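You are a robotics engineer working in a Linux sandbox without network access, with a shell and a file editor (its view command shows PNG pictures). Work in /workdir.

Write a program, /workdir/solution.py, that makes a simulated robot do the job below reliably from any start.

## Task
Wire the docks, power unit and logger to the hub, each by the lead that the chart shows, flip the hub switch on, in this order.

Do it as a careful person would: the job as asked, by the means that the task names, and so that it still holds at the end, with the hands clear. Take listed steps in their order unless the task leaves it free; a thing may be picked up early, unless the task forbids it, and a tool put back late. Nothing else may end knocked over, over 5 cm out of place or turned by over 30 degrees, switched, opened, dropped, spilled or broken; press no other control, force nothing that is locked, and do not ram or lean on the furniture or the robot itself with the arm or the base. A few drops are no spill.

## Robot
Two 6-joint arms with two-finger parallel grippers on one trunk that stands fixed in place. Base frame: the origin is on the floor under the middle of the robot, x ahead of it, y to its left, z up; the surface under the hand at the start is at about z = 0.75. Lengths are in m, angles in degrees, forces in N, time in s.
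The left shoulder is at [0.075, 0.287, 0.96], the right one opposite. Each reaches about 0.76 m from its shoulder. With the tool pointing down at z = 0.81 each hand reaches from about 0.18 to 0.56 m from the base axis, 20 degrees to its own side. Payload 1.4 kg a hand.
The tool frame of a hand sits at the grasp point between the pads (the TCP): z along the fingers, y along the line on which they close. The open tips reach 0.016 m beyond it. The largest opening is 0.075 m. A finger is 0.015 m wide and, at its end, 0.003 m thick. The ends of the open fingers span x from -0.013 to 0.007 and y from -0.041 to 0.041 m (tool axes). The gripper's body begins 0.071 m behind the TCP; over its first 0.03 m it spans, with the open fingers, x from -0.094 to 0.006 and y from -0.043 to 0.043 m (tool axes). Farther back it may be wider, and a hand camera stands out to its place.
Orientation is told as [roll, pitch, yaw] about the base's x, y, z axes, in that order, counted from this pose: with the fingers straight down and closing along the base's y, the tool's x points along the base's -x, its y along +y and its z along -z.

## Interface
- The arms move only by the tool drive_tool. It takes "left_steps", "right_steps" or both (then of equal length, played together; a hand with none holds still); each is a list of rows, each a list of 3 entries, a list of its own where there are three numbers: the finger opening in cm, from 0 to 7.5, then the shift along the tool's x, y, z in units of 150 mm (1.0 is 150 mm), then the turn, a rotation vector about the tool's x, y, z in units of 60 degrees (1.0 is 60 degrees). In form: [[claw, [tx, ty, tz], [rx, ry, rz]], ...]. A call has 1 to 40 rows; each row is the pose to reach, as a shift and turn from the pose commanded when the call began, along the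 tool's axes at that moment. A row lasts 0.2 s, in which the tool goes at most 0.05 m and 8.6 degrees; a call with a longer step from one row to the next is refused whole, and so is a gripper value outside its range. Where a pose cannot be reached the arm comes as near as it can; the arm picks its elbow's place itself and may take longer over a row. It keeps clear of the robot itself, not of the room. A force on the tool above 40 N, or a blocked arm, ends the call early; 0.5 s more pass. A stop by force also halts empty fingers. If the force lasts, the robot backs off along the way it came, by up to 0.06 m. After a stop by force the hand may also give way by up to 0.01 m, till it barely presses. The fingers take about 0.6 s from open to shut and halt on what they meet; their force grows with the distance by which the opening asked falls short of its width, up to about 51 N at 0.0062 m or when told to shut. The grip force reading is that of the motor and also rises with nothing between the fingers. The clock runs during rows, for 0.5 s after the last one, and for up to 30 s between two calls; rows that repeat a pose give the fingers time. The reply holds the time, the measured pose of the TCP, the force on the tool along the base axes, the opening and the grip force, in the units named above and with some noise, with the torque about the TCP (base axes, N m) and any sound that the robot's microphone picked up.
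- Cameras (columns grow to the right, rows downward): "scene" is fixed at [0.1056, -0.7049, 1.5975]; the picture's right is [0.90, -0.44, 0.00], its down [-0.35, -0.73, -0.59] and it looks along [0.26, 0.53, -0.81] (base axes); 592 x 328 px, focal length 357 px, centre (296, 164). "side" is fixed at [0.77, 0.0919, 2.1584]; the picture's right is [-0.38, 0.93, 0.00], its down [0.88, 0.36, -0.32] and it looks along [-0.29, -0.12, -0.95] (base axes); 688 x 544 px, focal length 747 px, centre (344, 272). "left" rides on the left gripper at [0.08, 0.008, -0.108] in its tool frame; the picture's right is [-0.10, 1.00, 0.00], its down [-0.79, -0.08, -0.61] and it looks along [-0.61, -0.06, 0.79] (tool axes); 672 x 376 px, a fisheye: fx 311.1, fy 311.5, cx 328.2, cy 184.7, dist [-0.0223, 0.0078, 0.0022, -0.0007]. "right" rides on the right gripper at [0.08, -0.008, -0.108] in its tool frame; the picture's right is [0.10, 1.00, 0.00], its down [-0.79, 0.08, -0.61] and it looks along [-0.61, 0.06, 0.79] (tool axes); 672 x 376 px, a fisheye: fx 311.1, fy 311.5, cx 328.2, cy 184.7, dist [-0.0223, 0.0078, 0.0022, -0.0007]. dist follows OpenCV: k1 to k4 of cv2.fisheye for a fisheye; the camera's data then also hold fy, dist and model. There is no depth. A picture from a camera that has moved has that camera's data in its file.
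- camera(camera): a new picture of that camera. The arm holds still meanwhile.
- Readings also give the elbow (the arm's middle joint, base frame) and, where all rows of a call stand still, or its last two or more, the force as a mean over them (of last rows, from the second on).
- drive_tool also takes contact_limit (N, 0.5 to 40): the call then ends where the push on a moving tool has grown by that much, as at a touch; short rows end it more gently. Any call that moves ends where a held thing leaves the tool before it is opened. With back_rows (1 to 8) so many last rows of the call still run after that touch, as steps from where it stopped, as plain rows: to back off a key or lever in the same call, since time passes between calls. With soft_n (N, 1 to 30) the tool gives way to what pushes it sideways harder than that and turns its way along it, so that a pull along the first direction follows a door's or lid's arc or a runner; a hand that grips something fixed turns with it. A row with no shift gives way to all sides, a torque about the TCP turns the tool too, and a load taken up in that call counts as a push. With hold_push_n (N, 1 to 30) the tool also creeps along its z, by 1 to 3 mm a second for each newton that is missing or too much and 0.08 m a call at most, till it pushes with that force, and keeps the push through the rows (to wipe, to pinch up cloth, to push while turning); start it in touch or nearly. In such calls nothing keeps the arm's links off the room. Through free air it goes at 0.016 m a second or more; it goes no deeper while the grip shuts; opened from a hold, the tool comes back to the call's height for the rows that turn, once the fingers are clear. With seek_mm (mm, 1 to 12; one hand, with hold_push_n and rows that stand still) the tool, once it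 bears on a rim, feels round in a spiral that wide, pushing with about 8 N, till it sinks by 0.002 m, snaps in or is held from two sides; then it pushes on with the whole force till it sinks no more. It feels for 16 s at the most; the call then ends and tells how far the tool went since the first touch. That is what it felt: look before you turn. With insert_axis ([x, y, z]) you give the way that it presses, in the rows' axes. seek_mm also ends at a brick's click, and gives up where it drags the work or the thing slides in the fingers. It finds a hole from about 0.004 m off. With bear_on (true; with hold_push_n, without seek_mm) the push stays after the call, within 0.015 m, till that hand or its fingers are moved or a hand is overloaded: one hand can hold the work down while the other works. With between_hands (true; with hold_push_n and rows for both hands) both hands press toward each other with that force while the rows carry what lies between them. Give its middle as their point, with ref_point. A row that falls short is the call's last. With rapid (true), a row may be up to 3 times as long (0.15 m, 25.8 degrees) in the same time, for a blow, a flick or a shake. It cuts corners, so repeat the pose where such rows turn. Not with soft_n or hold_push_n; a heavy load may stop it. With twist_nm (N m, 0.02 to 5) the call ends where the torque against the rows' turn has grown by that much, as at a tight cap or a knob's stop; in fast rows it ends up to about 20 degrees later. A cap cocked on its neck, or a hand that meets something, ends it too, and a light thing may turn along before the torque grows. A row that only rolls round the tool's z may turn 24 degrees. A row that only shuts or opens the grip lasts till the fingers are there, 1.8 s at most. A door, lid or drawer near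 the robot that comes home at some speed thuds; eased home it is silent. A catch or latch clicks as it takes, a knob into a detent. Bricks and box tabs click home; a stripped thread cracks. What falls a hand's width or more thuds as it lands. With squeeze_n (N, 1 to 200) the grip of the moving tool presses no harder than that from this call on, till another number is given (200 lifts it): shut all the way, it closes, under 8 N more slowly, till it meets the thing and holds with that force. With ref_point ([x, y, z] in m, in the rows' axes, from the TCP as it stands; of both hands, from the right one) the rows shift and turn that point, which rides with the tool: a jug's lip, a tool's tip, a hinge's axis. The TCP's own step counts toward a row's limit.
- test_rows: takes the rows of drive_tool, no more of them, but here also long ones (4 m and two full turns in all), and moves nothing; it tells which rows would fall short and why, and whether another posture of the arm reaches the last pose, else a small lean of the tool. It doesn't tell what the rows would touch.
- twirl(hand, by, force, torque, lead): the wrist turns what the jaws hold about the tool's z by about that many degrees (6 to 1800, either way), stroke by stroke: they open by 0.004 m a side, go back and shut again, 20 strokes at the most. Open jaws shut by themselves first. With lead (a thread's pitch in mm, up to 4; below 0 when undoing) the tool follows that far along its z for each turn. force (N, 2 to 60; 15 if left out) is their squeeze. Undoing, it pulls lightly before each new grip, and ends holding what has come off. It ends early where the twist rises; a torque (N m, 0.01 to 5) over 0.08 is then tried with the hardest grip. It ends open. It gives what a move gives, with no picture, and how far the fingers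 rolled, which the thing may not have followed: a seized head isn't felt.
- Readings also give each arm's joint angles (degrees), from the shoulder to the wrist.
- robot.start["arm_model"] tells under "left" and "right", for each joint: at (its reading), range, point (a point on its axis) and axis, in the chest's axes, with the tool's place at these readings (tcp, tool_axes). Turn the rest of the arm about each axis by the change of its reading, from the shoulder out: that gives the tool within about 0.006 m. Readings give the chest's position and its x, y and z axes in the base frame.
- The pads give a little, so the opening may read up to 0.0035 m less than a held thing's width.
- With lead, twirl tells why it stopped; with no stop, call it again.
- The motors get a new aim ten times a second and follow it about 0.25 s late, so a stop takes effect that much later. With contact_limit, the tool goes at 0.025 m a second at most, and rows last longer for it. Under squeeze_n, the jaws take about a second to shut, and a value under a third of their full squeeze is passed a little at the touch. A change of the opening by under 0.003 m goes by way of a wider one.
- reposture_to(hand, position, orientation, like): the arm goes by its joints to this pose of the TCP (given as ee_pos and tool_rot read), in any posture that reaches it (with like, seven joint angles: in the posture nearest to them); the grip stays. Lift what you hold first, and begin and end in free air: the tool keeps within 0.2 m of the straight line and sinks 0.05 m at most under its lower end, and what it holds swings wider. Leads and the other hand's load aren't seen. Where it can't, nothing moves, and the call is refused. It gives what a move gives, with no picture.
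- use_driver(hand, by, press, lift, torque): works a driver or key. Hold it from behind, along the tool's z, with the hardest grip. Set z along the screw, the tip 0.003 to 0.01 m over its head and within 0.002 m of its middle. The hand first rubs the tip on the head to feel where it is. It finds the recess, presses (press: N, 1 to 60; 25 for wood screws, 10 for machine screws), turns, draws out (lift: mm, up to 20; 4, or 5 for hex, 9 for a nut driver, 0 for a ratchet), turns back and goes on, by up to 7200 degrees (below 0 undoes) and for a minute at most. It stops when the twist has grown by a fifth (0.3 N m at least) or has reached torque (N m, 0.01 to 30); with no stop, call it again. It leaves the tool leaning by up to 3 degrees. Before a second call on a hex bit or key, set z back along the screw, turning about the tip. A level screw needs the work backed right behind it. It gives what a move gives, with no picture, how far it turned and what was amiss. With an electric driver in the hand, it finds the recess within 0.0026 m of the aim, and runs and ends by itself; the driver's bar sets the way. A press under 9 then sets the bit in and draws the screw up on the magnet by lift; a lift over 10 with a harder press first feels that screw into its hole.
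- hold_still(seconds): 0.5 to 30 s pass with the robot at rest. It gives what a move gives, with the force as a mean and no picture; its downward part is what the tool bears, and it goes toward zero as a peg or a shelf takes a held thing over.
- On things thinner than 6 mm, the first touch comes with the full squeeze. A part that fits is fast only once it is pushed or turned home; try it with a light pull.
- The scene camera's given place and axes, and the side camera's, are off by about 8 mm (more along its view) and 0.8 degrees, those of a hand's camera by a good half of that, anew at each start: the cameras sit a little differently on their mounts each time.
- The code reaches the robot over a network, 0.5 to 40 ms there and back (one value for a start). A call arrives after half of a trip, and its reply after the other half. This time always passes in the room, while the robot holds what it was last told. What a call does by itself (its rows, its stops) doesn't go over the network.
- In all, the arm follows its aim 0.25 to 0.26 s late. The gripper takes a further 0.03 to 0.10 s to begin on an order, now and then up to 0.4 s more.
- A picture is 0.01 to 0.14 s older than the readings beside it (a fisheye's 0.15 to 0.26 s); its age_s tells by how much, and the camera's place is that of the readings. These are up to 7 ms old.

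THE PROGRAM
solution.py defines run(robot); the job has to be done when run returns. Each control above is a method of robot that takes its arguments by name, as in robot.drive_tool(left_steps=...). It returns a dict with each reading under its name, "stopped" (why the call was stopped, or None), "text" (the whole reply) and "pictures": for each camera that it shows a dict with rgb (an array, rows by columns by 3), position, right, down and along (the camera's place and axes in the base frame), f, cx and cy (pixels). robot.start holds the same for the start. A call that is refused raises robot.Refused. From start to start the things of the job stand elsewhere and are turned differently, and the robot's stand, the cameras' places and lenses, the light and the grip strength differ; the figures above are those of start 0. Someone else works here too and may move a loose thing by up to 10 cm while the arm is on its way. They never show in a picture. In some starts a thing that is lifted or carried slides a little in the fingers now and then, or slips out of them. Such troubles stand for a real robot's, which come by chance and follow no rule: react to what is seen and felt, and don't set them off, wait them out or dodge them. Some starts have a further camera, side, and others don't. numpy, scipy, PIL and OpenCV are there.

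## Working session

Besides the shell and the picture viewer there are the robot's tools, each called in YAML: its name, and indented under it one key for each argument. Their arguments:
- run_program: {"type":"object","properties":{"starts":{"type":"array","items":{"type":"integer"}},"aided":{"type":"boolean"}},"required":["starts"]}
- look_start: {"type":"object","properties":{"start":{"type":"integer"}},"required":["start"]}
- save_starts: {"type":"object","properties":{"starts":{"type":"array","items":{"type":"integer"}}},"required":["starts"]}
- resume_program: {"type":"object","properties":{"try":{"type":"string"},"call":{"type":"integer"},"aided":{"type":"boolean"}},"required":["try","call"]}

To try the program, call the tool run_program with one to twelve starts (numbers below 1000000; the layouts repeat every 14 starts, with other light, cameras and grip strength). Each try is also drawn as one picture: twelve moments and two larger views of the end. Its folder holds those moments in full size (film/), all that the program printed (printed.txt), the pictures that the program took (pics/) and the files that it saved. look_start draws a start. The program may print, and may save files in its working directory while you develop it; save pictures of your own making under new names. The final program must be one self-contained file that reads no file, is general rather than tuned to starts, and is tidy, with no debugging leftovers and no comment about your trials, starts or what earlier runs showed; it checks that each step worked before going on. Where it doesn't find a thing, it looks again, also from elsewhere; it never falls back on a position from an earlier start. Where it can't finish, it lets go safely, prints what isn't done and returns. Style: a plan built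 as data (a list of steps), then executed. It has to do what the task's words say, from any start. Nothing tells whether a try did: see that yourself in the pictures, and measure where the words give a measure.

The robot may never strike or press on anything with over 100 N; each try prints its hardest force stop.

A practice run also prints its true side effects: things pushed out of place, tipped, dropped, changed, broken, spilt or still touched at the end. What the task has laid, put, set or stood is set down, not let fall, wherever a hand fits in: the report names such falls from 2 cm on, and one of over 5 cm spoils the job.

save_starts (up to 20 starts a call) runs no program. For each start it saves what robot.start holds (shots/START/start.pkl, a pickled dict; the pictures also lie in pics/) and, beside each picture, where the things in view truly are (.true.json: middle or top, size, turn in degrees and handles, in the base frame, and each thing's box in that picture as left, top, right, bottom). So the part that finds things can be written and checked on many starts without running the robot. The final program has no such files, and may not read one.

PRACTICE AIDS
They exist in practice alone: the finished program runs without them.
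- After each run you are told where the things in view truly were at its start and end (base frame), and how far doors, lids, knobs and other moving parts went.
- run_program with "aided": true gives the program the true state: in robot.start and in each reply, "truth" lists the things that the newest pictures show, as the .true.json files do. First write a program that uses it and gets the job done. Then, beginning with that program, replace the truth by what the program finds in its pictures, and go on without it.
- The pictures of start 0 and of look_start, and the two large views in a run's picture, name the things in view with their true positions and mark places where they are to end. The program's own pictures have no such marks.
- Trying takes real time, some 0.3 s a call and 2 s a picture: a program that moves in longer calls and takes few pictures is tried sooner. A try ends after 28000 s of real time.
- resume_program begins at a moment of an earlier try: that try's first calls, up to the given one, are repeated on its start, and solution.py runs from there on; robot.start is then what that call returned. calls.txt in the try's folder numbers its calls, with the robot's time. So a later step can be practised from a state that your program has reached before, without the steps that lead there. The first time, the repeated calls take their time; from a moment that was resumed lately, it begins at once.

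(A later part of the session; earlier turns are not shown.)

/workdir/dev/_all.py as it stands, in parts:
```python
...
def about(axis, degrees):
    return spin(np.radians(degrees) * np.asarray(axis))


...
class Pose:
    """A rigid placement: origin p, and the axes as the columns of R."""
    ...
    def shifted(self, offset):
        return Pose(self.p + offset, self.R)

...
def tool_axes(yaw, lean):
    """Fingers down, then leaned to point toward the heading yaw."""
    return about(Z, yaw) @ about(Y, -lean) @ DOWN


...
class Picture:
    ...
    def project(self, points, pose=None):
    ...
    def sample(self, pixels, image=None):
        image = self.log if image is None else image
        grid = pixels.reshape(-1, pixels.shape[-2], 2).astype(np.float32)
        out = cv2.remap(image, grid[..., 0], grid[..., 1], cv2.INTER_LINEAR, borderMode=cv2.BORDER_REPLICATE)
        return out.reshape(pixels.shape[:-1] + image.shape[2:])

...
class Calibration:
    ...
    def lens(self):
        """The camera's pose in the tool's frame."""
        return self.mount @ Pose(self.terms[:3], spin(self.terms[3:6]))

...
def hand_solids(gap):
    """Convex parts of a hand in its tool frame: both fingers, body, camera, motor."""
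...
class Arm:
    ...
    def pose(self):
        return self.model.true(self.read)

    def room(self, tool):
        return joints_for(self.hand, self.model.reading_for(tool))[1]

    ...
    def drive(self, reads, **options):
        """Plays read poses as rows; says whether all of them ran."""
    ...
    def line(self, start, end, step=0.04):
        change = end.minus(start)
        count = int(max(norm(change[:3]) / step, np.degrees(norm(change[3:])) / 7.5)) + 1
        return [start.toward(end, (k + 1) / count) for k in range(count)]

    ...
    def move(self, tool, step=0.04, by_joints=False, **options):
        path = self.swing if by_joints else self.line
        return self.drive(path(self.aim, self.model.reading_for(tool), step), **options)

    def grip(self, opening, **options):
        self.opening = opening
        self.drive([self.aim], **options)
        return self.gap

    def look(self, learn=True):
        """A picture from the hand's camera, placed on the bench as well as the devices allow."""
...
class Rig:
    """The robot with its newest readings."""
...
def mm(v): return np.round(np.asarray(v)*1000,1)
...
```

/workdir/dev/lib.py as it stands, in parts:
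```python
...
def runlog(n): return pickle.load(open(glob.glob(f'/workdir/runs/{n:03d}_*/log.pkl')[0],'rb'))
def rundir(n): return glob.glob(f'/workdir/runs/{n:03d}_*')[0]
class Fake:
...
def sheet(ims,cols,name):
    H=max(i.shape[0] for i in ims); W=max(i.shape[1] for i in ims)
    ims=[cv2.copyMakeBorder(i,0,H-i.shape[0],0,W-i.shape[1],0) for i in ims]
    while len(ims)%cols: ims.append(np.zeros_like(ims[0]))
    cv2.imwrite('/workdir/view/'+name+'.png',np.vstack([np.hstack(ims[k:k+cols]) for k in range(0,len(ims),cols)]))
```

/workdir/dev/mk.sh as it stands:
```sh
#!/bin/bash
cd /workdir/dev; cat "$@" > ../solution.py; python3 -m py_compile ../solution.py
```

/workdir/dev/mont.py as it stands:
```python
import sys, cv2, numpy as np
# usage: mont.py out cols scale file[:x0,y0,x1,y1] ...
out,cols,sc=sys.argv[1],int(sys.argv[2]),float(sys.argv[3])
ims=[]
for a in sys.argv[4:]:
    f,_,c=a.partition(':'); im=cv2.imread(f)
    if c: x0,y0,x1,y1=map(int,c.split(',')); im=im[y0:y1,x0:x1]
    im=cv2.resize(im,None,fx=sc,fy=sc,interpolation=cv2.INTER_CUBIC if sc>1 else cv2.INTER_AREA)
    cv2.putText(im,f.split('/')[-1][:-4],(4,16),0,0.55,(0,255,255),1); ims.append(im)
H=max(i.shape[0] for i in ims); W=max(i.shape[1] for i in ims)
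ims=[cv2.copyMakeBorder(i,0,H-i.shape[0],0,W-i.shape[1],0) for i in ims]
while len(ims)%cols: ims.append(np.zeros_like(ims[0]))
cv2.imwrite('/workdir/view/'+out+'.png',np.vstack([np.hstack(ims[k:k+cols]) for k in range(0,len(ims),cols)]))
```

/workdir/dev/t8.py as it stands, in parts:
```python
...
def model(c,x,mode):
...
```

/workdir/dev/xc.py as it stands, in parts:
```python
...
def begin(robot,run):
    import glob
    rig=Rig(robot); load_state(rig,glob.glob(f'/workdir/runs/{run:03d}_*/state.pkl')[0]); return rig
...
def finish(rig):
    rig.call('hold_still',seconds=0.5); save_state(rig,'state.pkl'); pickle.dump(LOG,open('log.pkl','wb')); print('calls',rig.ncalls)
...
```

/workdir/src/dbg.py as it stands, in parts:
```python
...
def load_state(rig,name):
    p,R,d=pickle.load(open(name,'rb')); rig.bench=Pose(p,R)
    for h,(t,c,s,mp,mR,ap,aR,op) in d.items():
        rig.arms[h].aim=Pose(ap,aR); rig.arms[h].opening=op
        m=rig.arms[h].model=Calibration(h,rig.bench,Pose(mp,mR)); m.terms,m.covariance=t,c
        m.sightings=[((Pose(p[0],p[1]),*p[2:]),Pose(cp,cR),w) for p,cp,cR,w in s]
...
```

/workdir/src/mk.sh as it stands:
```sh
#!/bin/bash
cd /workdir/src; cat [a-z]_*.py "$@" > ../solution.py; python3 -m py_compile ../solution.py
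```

View /workdir/view/a.png

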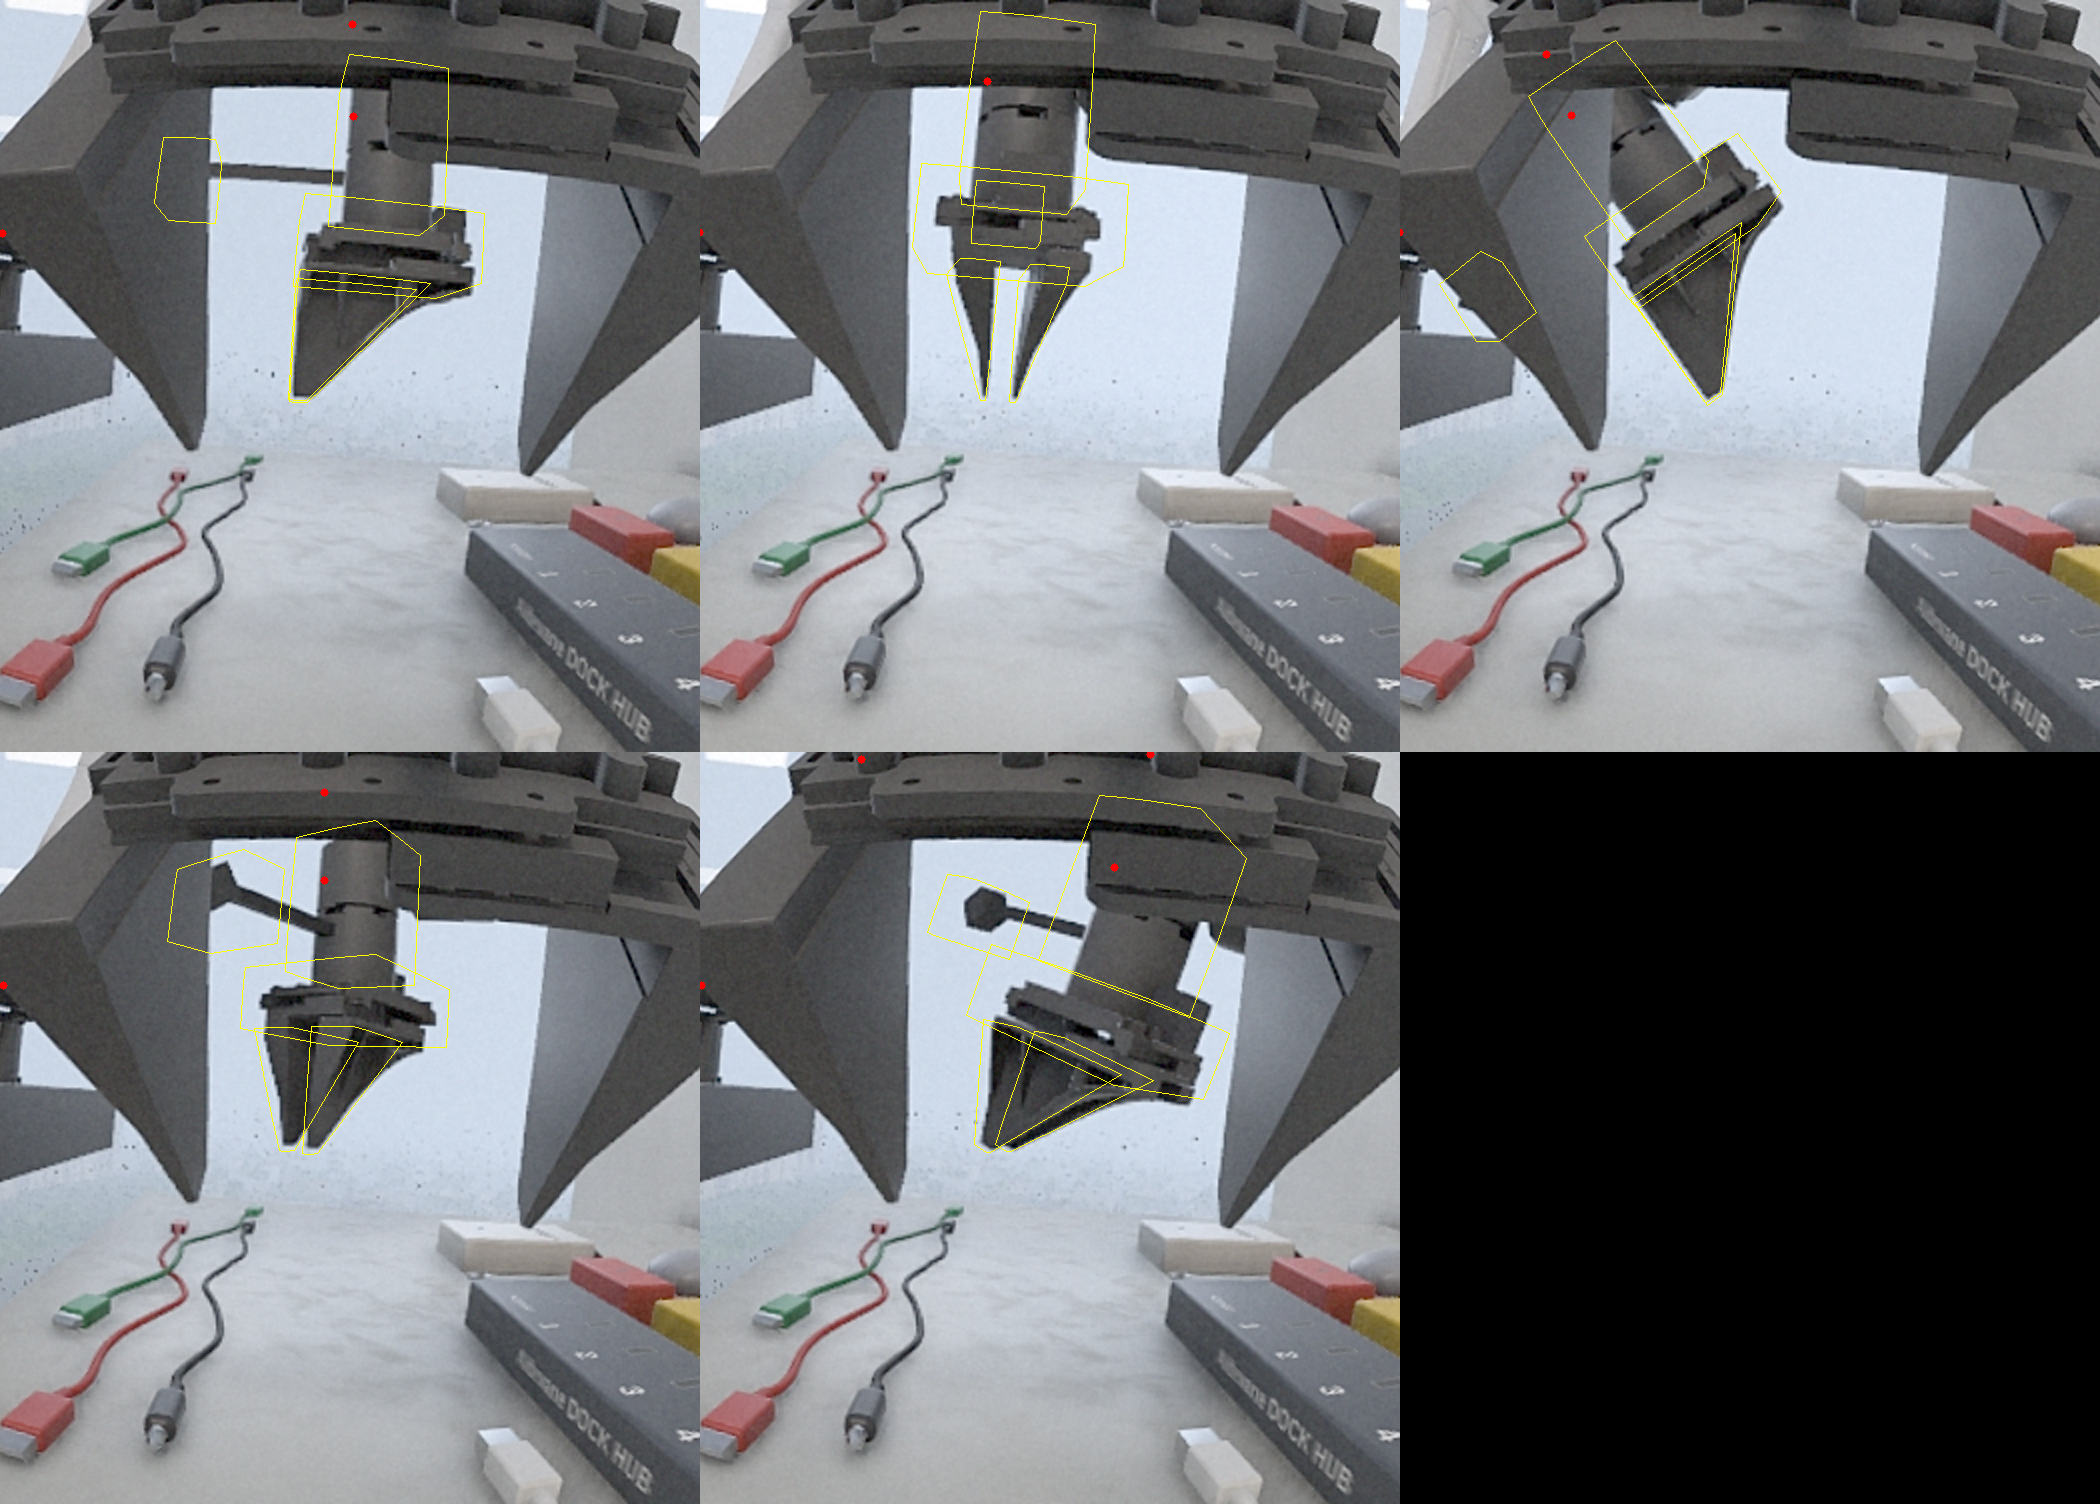

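```bash
cd /workdir; ls shots/1/pics; python3 dev/mont.py a 3 0.8 $(for k in 1 2 3 4 5 6 7 8 9 10 11 12; do ls shots/$k/pics/*right.png; done)
```

```text
000_left.json
000_left.png
000_left.true.json
000_right.json
000_right.png
000_right.true.json
000_scene.json
000_scene.png
000_scene.true.json
000_side.json
000_side.png
000_side.true.json
```

View /workdir/view/a.png

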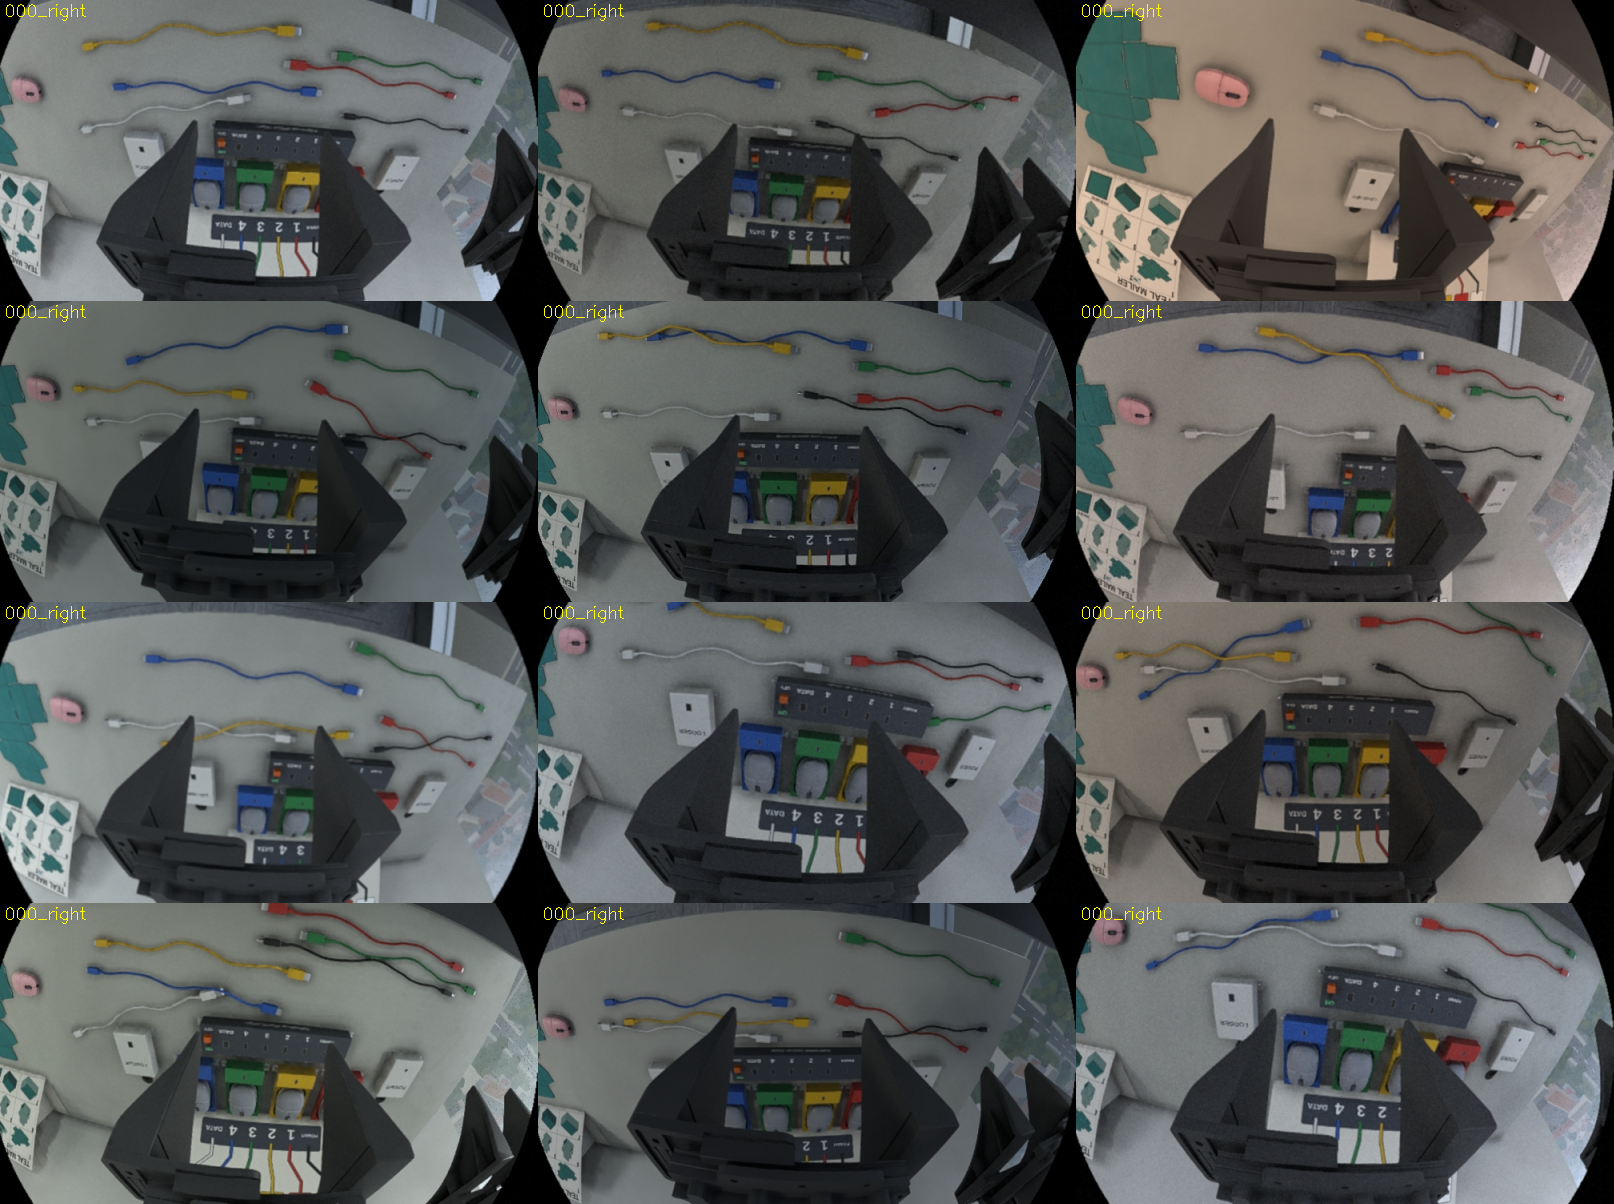

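```bash
cd /workdir; cat > dev/x2.py <<'EOF'
def run(robot):
    rig=begin(robot,6); a=rig.arms['right']; b=rig.arms['left']
    def view(a,P,yaw,lean,up,back=0.0):
        R=tool_axes(yaw,lean); T=Pose(np.array(P)+up*Z+back*(about(Z,yaw)@X),R); print(round(a.room(T)),end=' ')
        if a.room(T)<4: print(); return
        a.move(Pose(a.pose.p*[1,1,0]+[0,0,0.1],a.pose.R)); a.move(T.shifted(0.06*Z),by_joints=True); a.move(T); a.drive([a.aim]); print(a.look().quality)
    for P in([-0.055,-0.03,0],[-0.06,-0.36,0],[-0.097,-0.42,0],[-0.178,0.01,0]):
        view(a,P,0,0,0.045,0.04); view(a,P,0,40,0.045,0.01); view(a,P,-50 if P[1]<-0.1 else 60,35,0.05,0.0)
    T=Pose([-0.12,-0.45,0.06],tool_axes(0,-10)); a.move(T.shifted(0.05*Z),by_joints=True); a.move(T)
    for g in(0.075,0.055,0.035,0.02,0.008): a.grip(g); a.drive([a.aim]); a.look(False)
    finish(rig)
EOF
src/mk.sh dbg.py ../dev/xc.py ../dev/x2.py
cat > dev/u7.py <<'EOF'
from lib import *
R=Fake(0); rig=Rig(R); load_state(rig,rundir(18)+'/state.pkl'); ims=[]; k=0
PP=[[-0.055,-0.03,0],[-0.06,-0.36,0],[-0.097,-0.42,0],[-0.178,0.01,0]]
for name,a,r in runlog(18):
    if name=='camera' and k<12:
        h=a['camera']; R.next=r; p=rig.arms[h].look(learn=False); P=np.array(PP[k//3])
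        if k%3==0:
            gx,gy=np.meshgrid(np.arange(-.018,.018,.0001),np.arange(-.035,.035,.0001),indexing='ij')
            im=p.sample(p.project(P+np.stack([gx,gy,0*gx+.007],-1)),p.rgb[...,::-1].copy()); im=(255*(im/255.)**.8).astype(np.uint8)
            for j in range(0,700,50): cv2.line(im,(j,0),(j,12),(0,255,255))
            for j in range(0,360,50): cv2.line(im,(0,j),(12,j),(0,255,255))
        else:
            u=np.rint(p.project(P)).astype(int); im=cv2.getRectSubPix(p.rgb[...,::-1].copy(),(140,72),tuple(map(float,u))); im=cv2.resize(im[::-1,::-1],None,fx=4.5,fy=4.5,interpolation=cv2.INTER_CUBIC)
        ims.append(im); k+=1
    else: rig.readings.update(r)
sheet(ims,3,'a')
EOF
```

```text
(no output)
```

resume_program:
  try: "006_start0"
  call: 47

```text
start 0: the program ran to its end; ended at 128 s after 78 calls; force stops 0; side effects: none; picture: runs/018_start0/film.png
truly, at the start (base frame, m): red lead middle [0.281, 0.067, 0.752]; red plug middle [0.269, -0.095, 0.754], turned 171.0 degrees; red plug middle [0.273, 0.229, 0.754], turned 2.0 degrees; yellow lead middle [0.307, -0.35, 0.752]; yellow plug middle [0.306, -0.185, 0.754], turned 1.0 degrees; yellow plug middle [0.31, -0.514, 0.754], turned -179.0 degrees; green lead middle [0.294, 0.172, 0.754]; green plug middle [0.256, 0.012, 0.755], turned 166.0 degrees; green plug middle [0.333, 0.331, 0.754], turned -14.0 degrees; blue lead middle [0.386, -0.348, 0.752]; blue plug middle [0.379, -0.184, 0.754], turned 2.0 degrees; blue plug middle [0.391, -0.512, 0.754], turned -178.0 degrees; black lead middle [0.319, 0.084, 0.753]; black plug middle [0.31, -0.081, 0.755], turned 177.0 degrees; black plug middle [0.329, 0.249, 0.755], turned -3.0 degrees; white lead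 middle [0.43, -0.282, 0.753]
truly, at the end (base frame, m): red lead middle [0.281, 0.067, 0.752]; red plug middle [0.269, -0.095, 0.754], turned 171.0 degrees; red plug middle [0.273, 0.229, 0.754], turned 2.0 degrees; yellow lead middle [0.307, -0.35, 0.752]; yellow plug middle [0.306, -0.185, 0.754], turned 1.0 degrees; yellow plug middle [0.31, -0.514, 0.754], turned -179.0 degrees; green lead middle [0.294, 0.172, 0.754]; green plug middle [0.256, 0.012, 0.755], turned 166.0 degrees; green plug middle [0.333, 0.331, 0.754], turned -14.0 degrees; blue lead middle [0.386, -0.348, 0.752]; blue plug middle [0.379, -0.184, 0.754], turned 2.0 degrees; blue plug middle [0.391, -0.512, 0.754], turned -178.0 degrees; black lead middle [0.319, 0.084, 0.753]; black plug middle [0.31, -0.081, 0.755], turned 177.0 degrees; black plug middle [0.329, 0.249, 0.755], turned -3.0 degrees; white lead middle [0.43, -0.282, 0.753]
21 (64, 0.6336633663366337)
53 (88, 0.704)
47 (70, 0.7291666666666666)
26 (52, 0.8)
48 (54, 0.7105263157894737)
53 (12, 0.5)
29 (47, 0.7704918032786885)
46 (51, 0.7727272727272727)
49 (0, 0.0)
40 (45, 0.8490566037735849)
38 (68, 0.8395061728395061)
35 (50, 0.7936507936507936)
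calls 78
```

```bash
cd /workdir/dev; python3 u7.py
```

```text
(no output)
```

View /workdir/view/a.png

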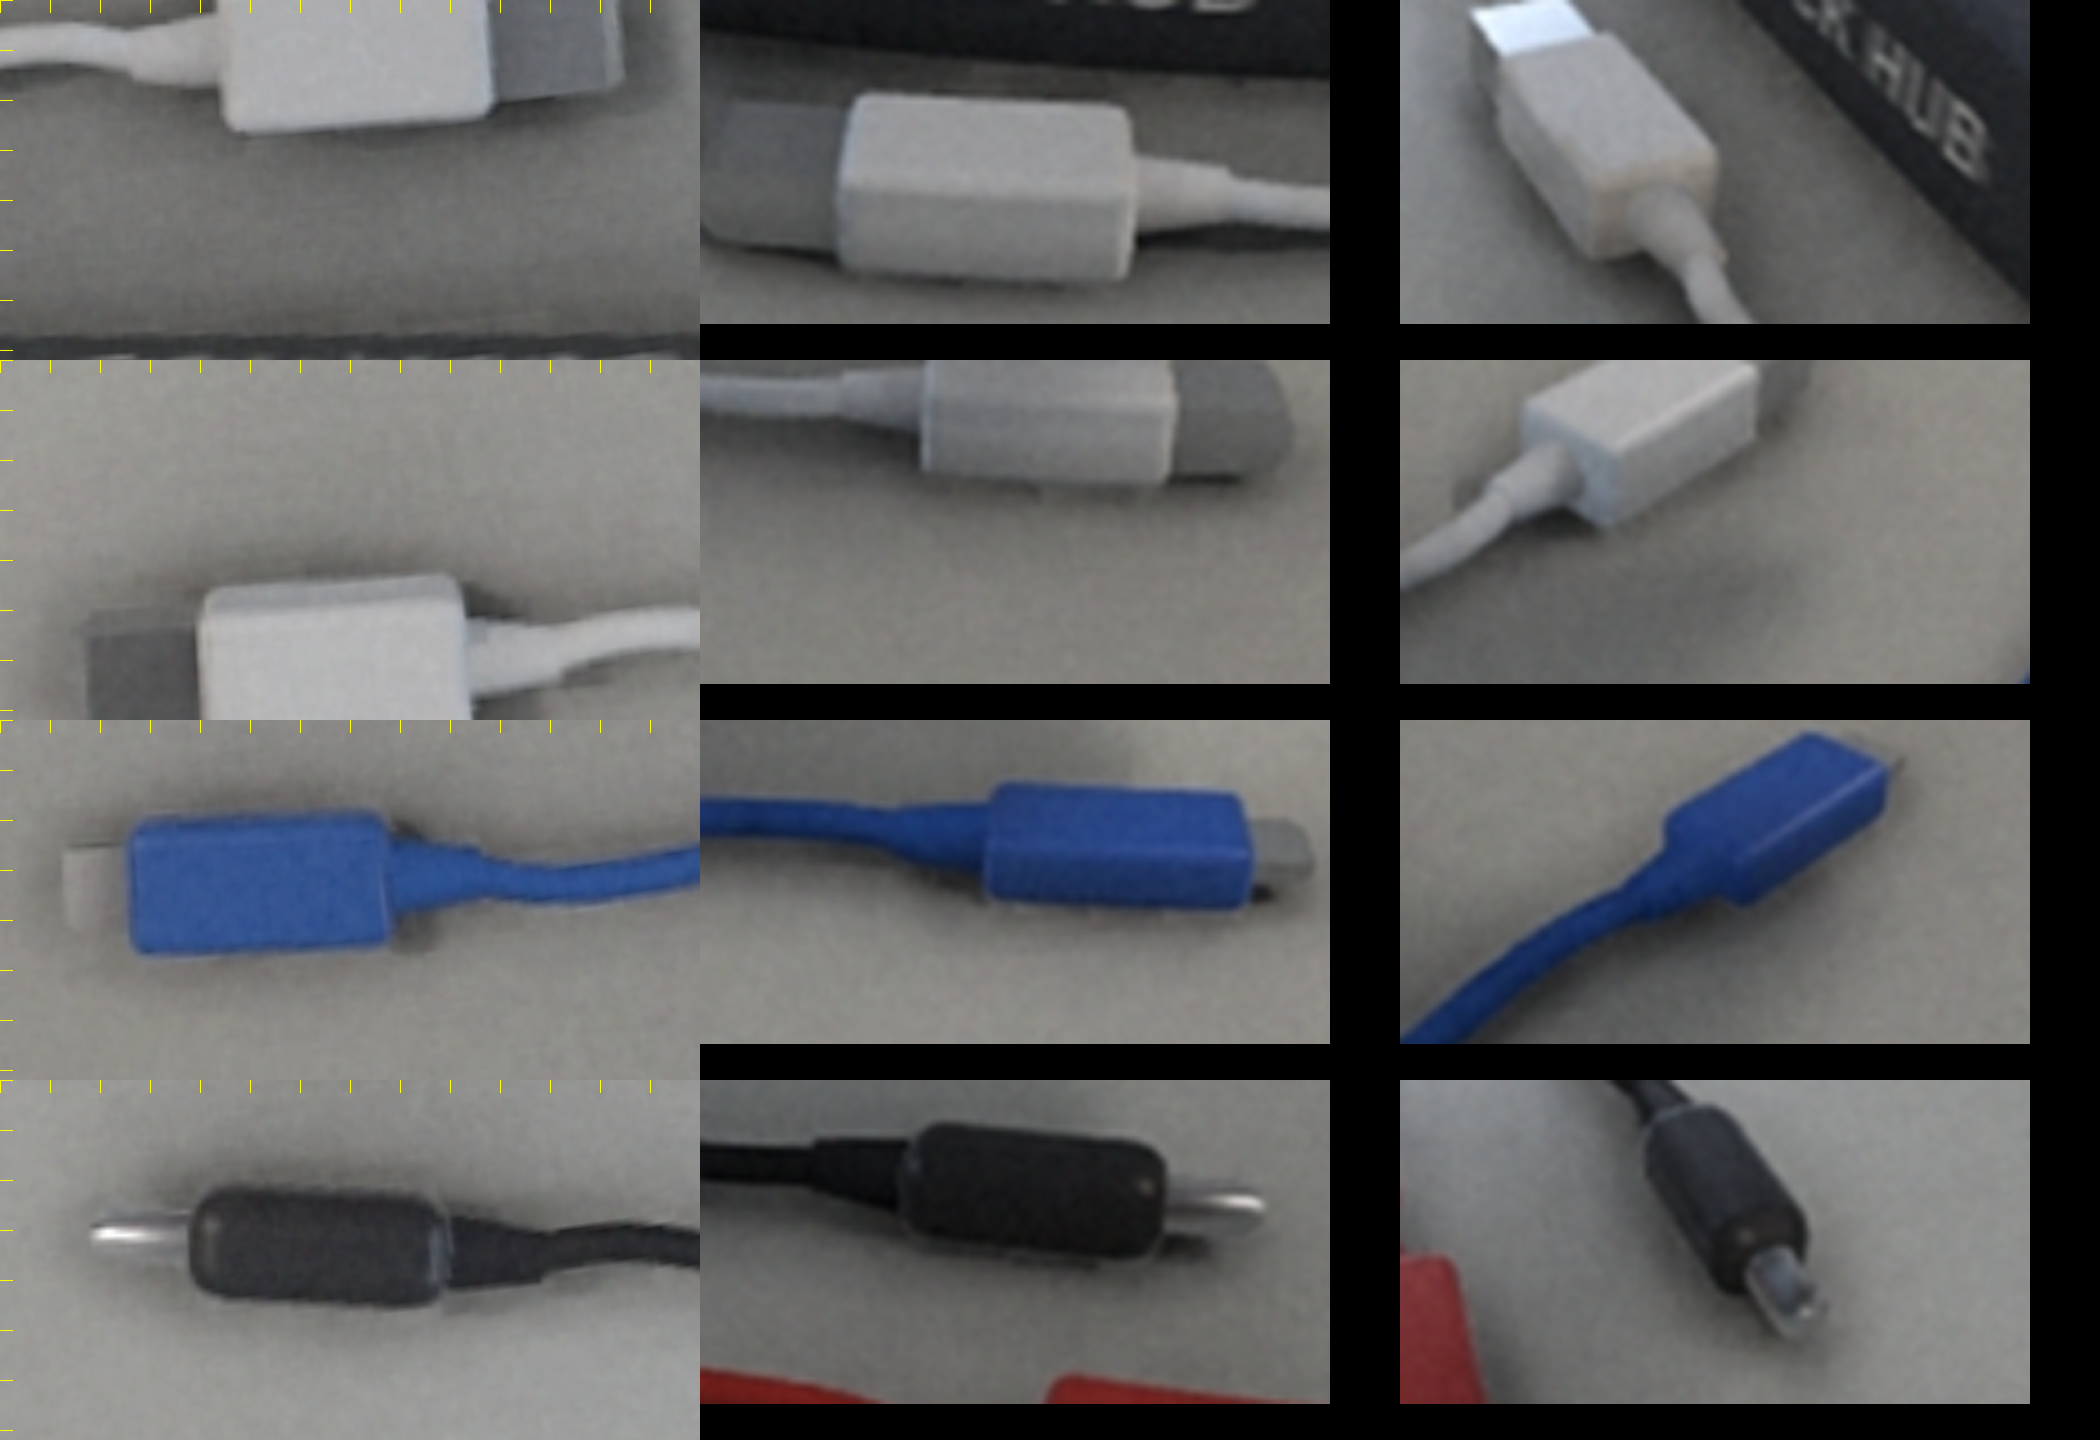

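```bash
cd /workdir; cat > dev/u8.py <<'EOF'
from lib import *
R=Fake(0); rig=Rig(R); load_state(rig,rundir(18)+'/state.pkl'); ims=[]; k=0
print(mm(rig.arms['right'].model.terms[:3]),np.degrees(rig.arms['right'].model.terms[3:12]))
for name,a,r in runlog(18):
    if name=='camera':
        k+=1
        if k<=12: continue
        h=a['camera']; R.next=r; arm=rig.arms[h]; p=arm.look(learn=False); p.pose=arm.model.lens(); g=arm.gap; print(g); sc=3
        im=cv2.resize((255*(p.rgb[...,::-1]/255.)**.55).astype(np.uint8),None,fx=sc,fy=sc,interpolation=cv2.INTER_CUBIC)
        for s in hand_solids(g)[:2]:
            for i,j in((0,4),(1,5),(2,6),(0,2)):
                for u in p.project(np.linspace(s[i],s[j],8)): cv2.circle(im,tuple(np.rint((u+.5)*sc-.5).astype(int)),2,(0,255,255),-1)
        ims.append(im[110*sc:340*sc,150*sc:490*sc])
    else: rig.readings.update(r)
sheet([ims[0],ims[2],ims[3],ims[4]],2,'a')
EOF
cd dev; python3 u8.py
```

```text
[3.4 6.2 1.3] [ 0.3628  0.546   0.3438  0.464   0.5166 -0.9991 -1.4414  1.174   1.246 ]
0.075
0.055
0.035
0.02
0.008
```

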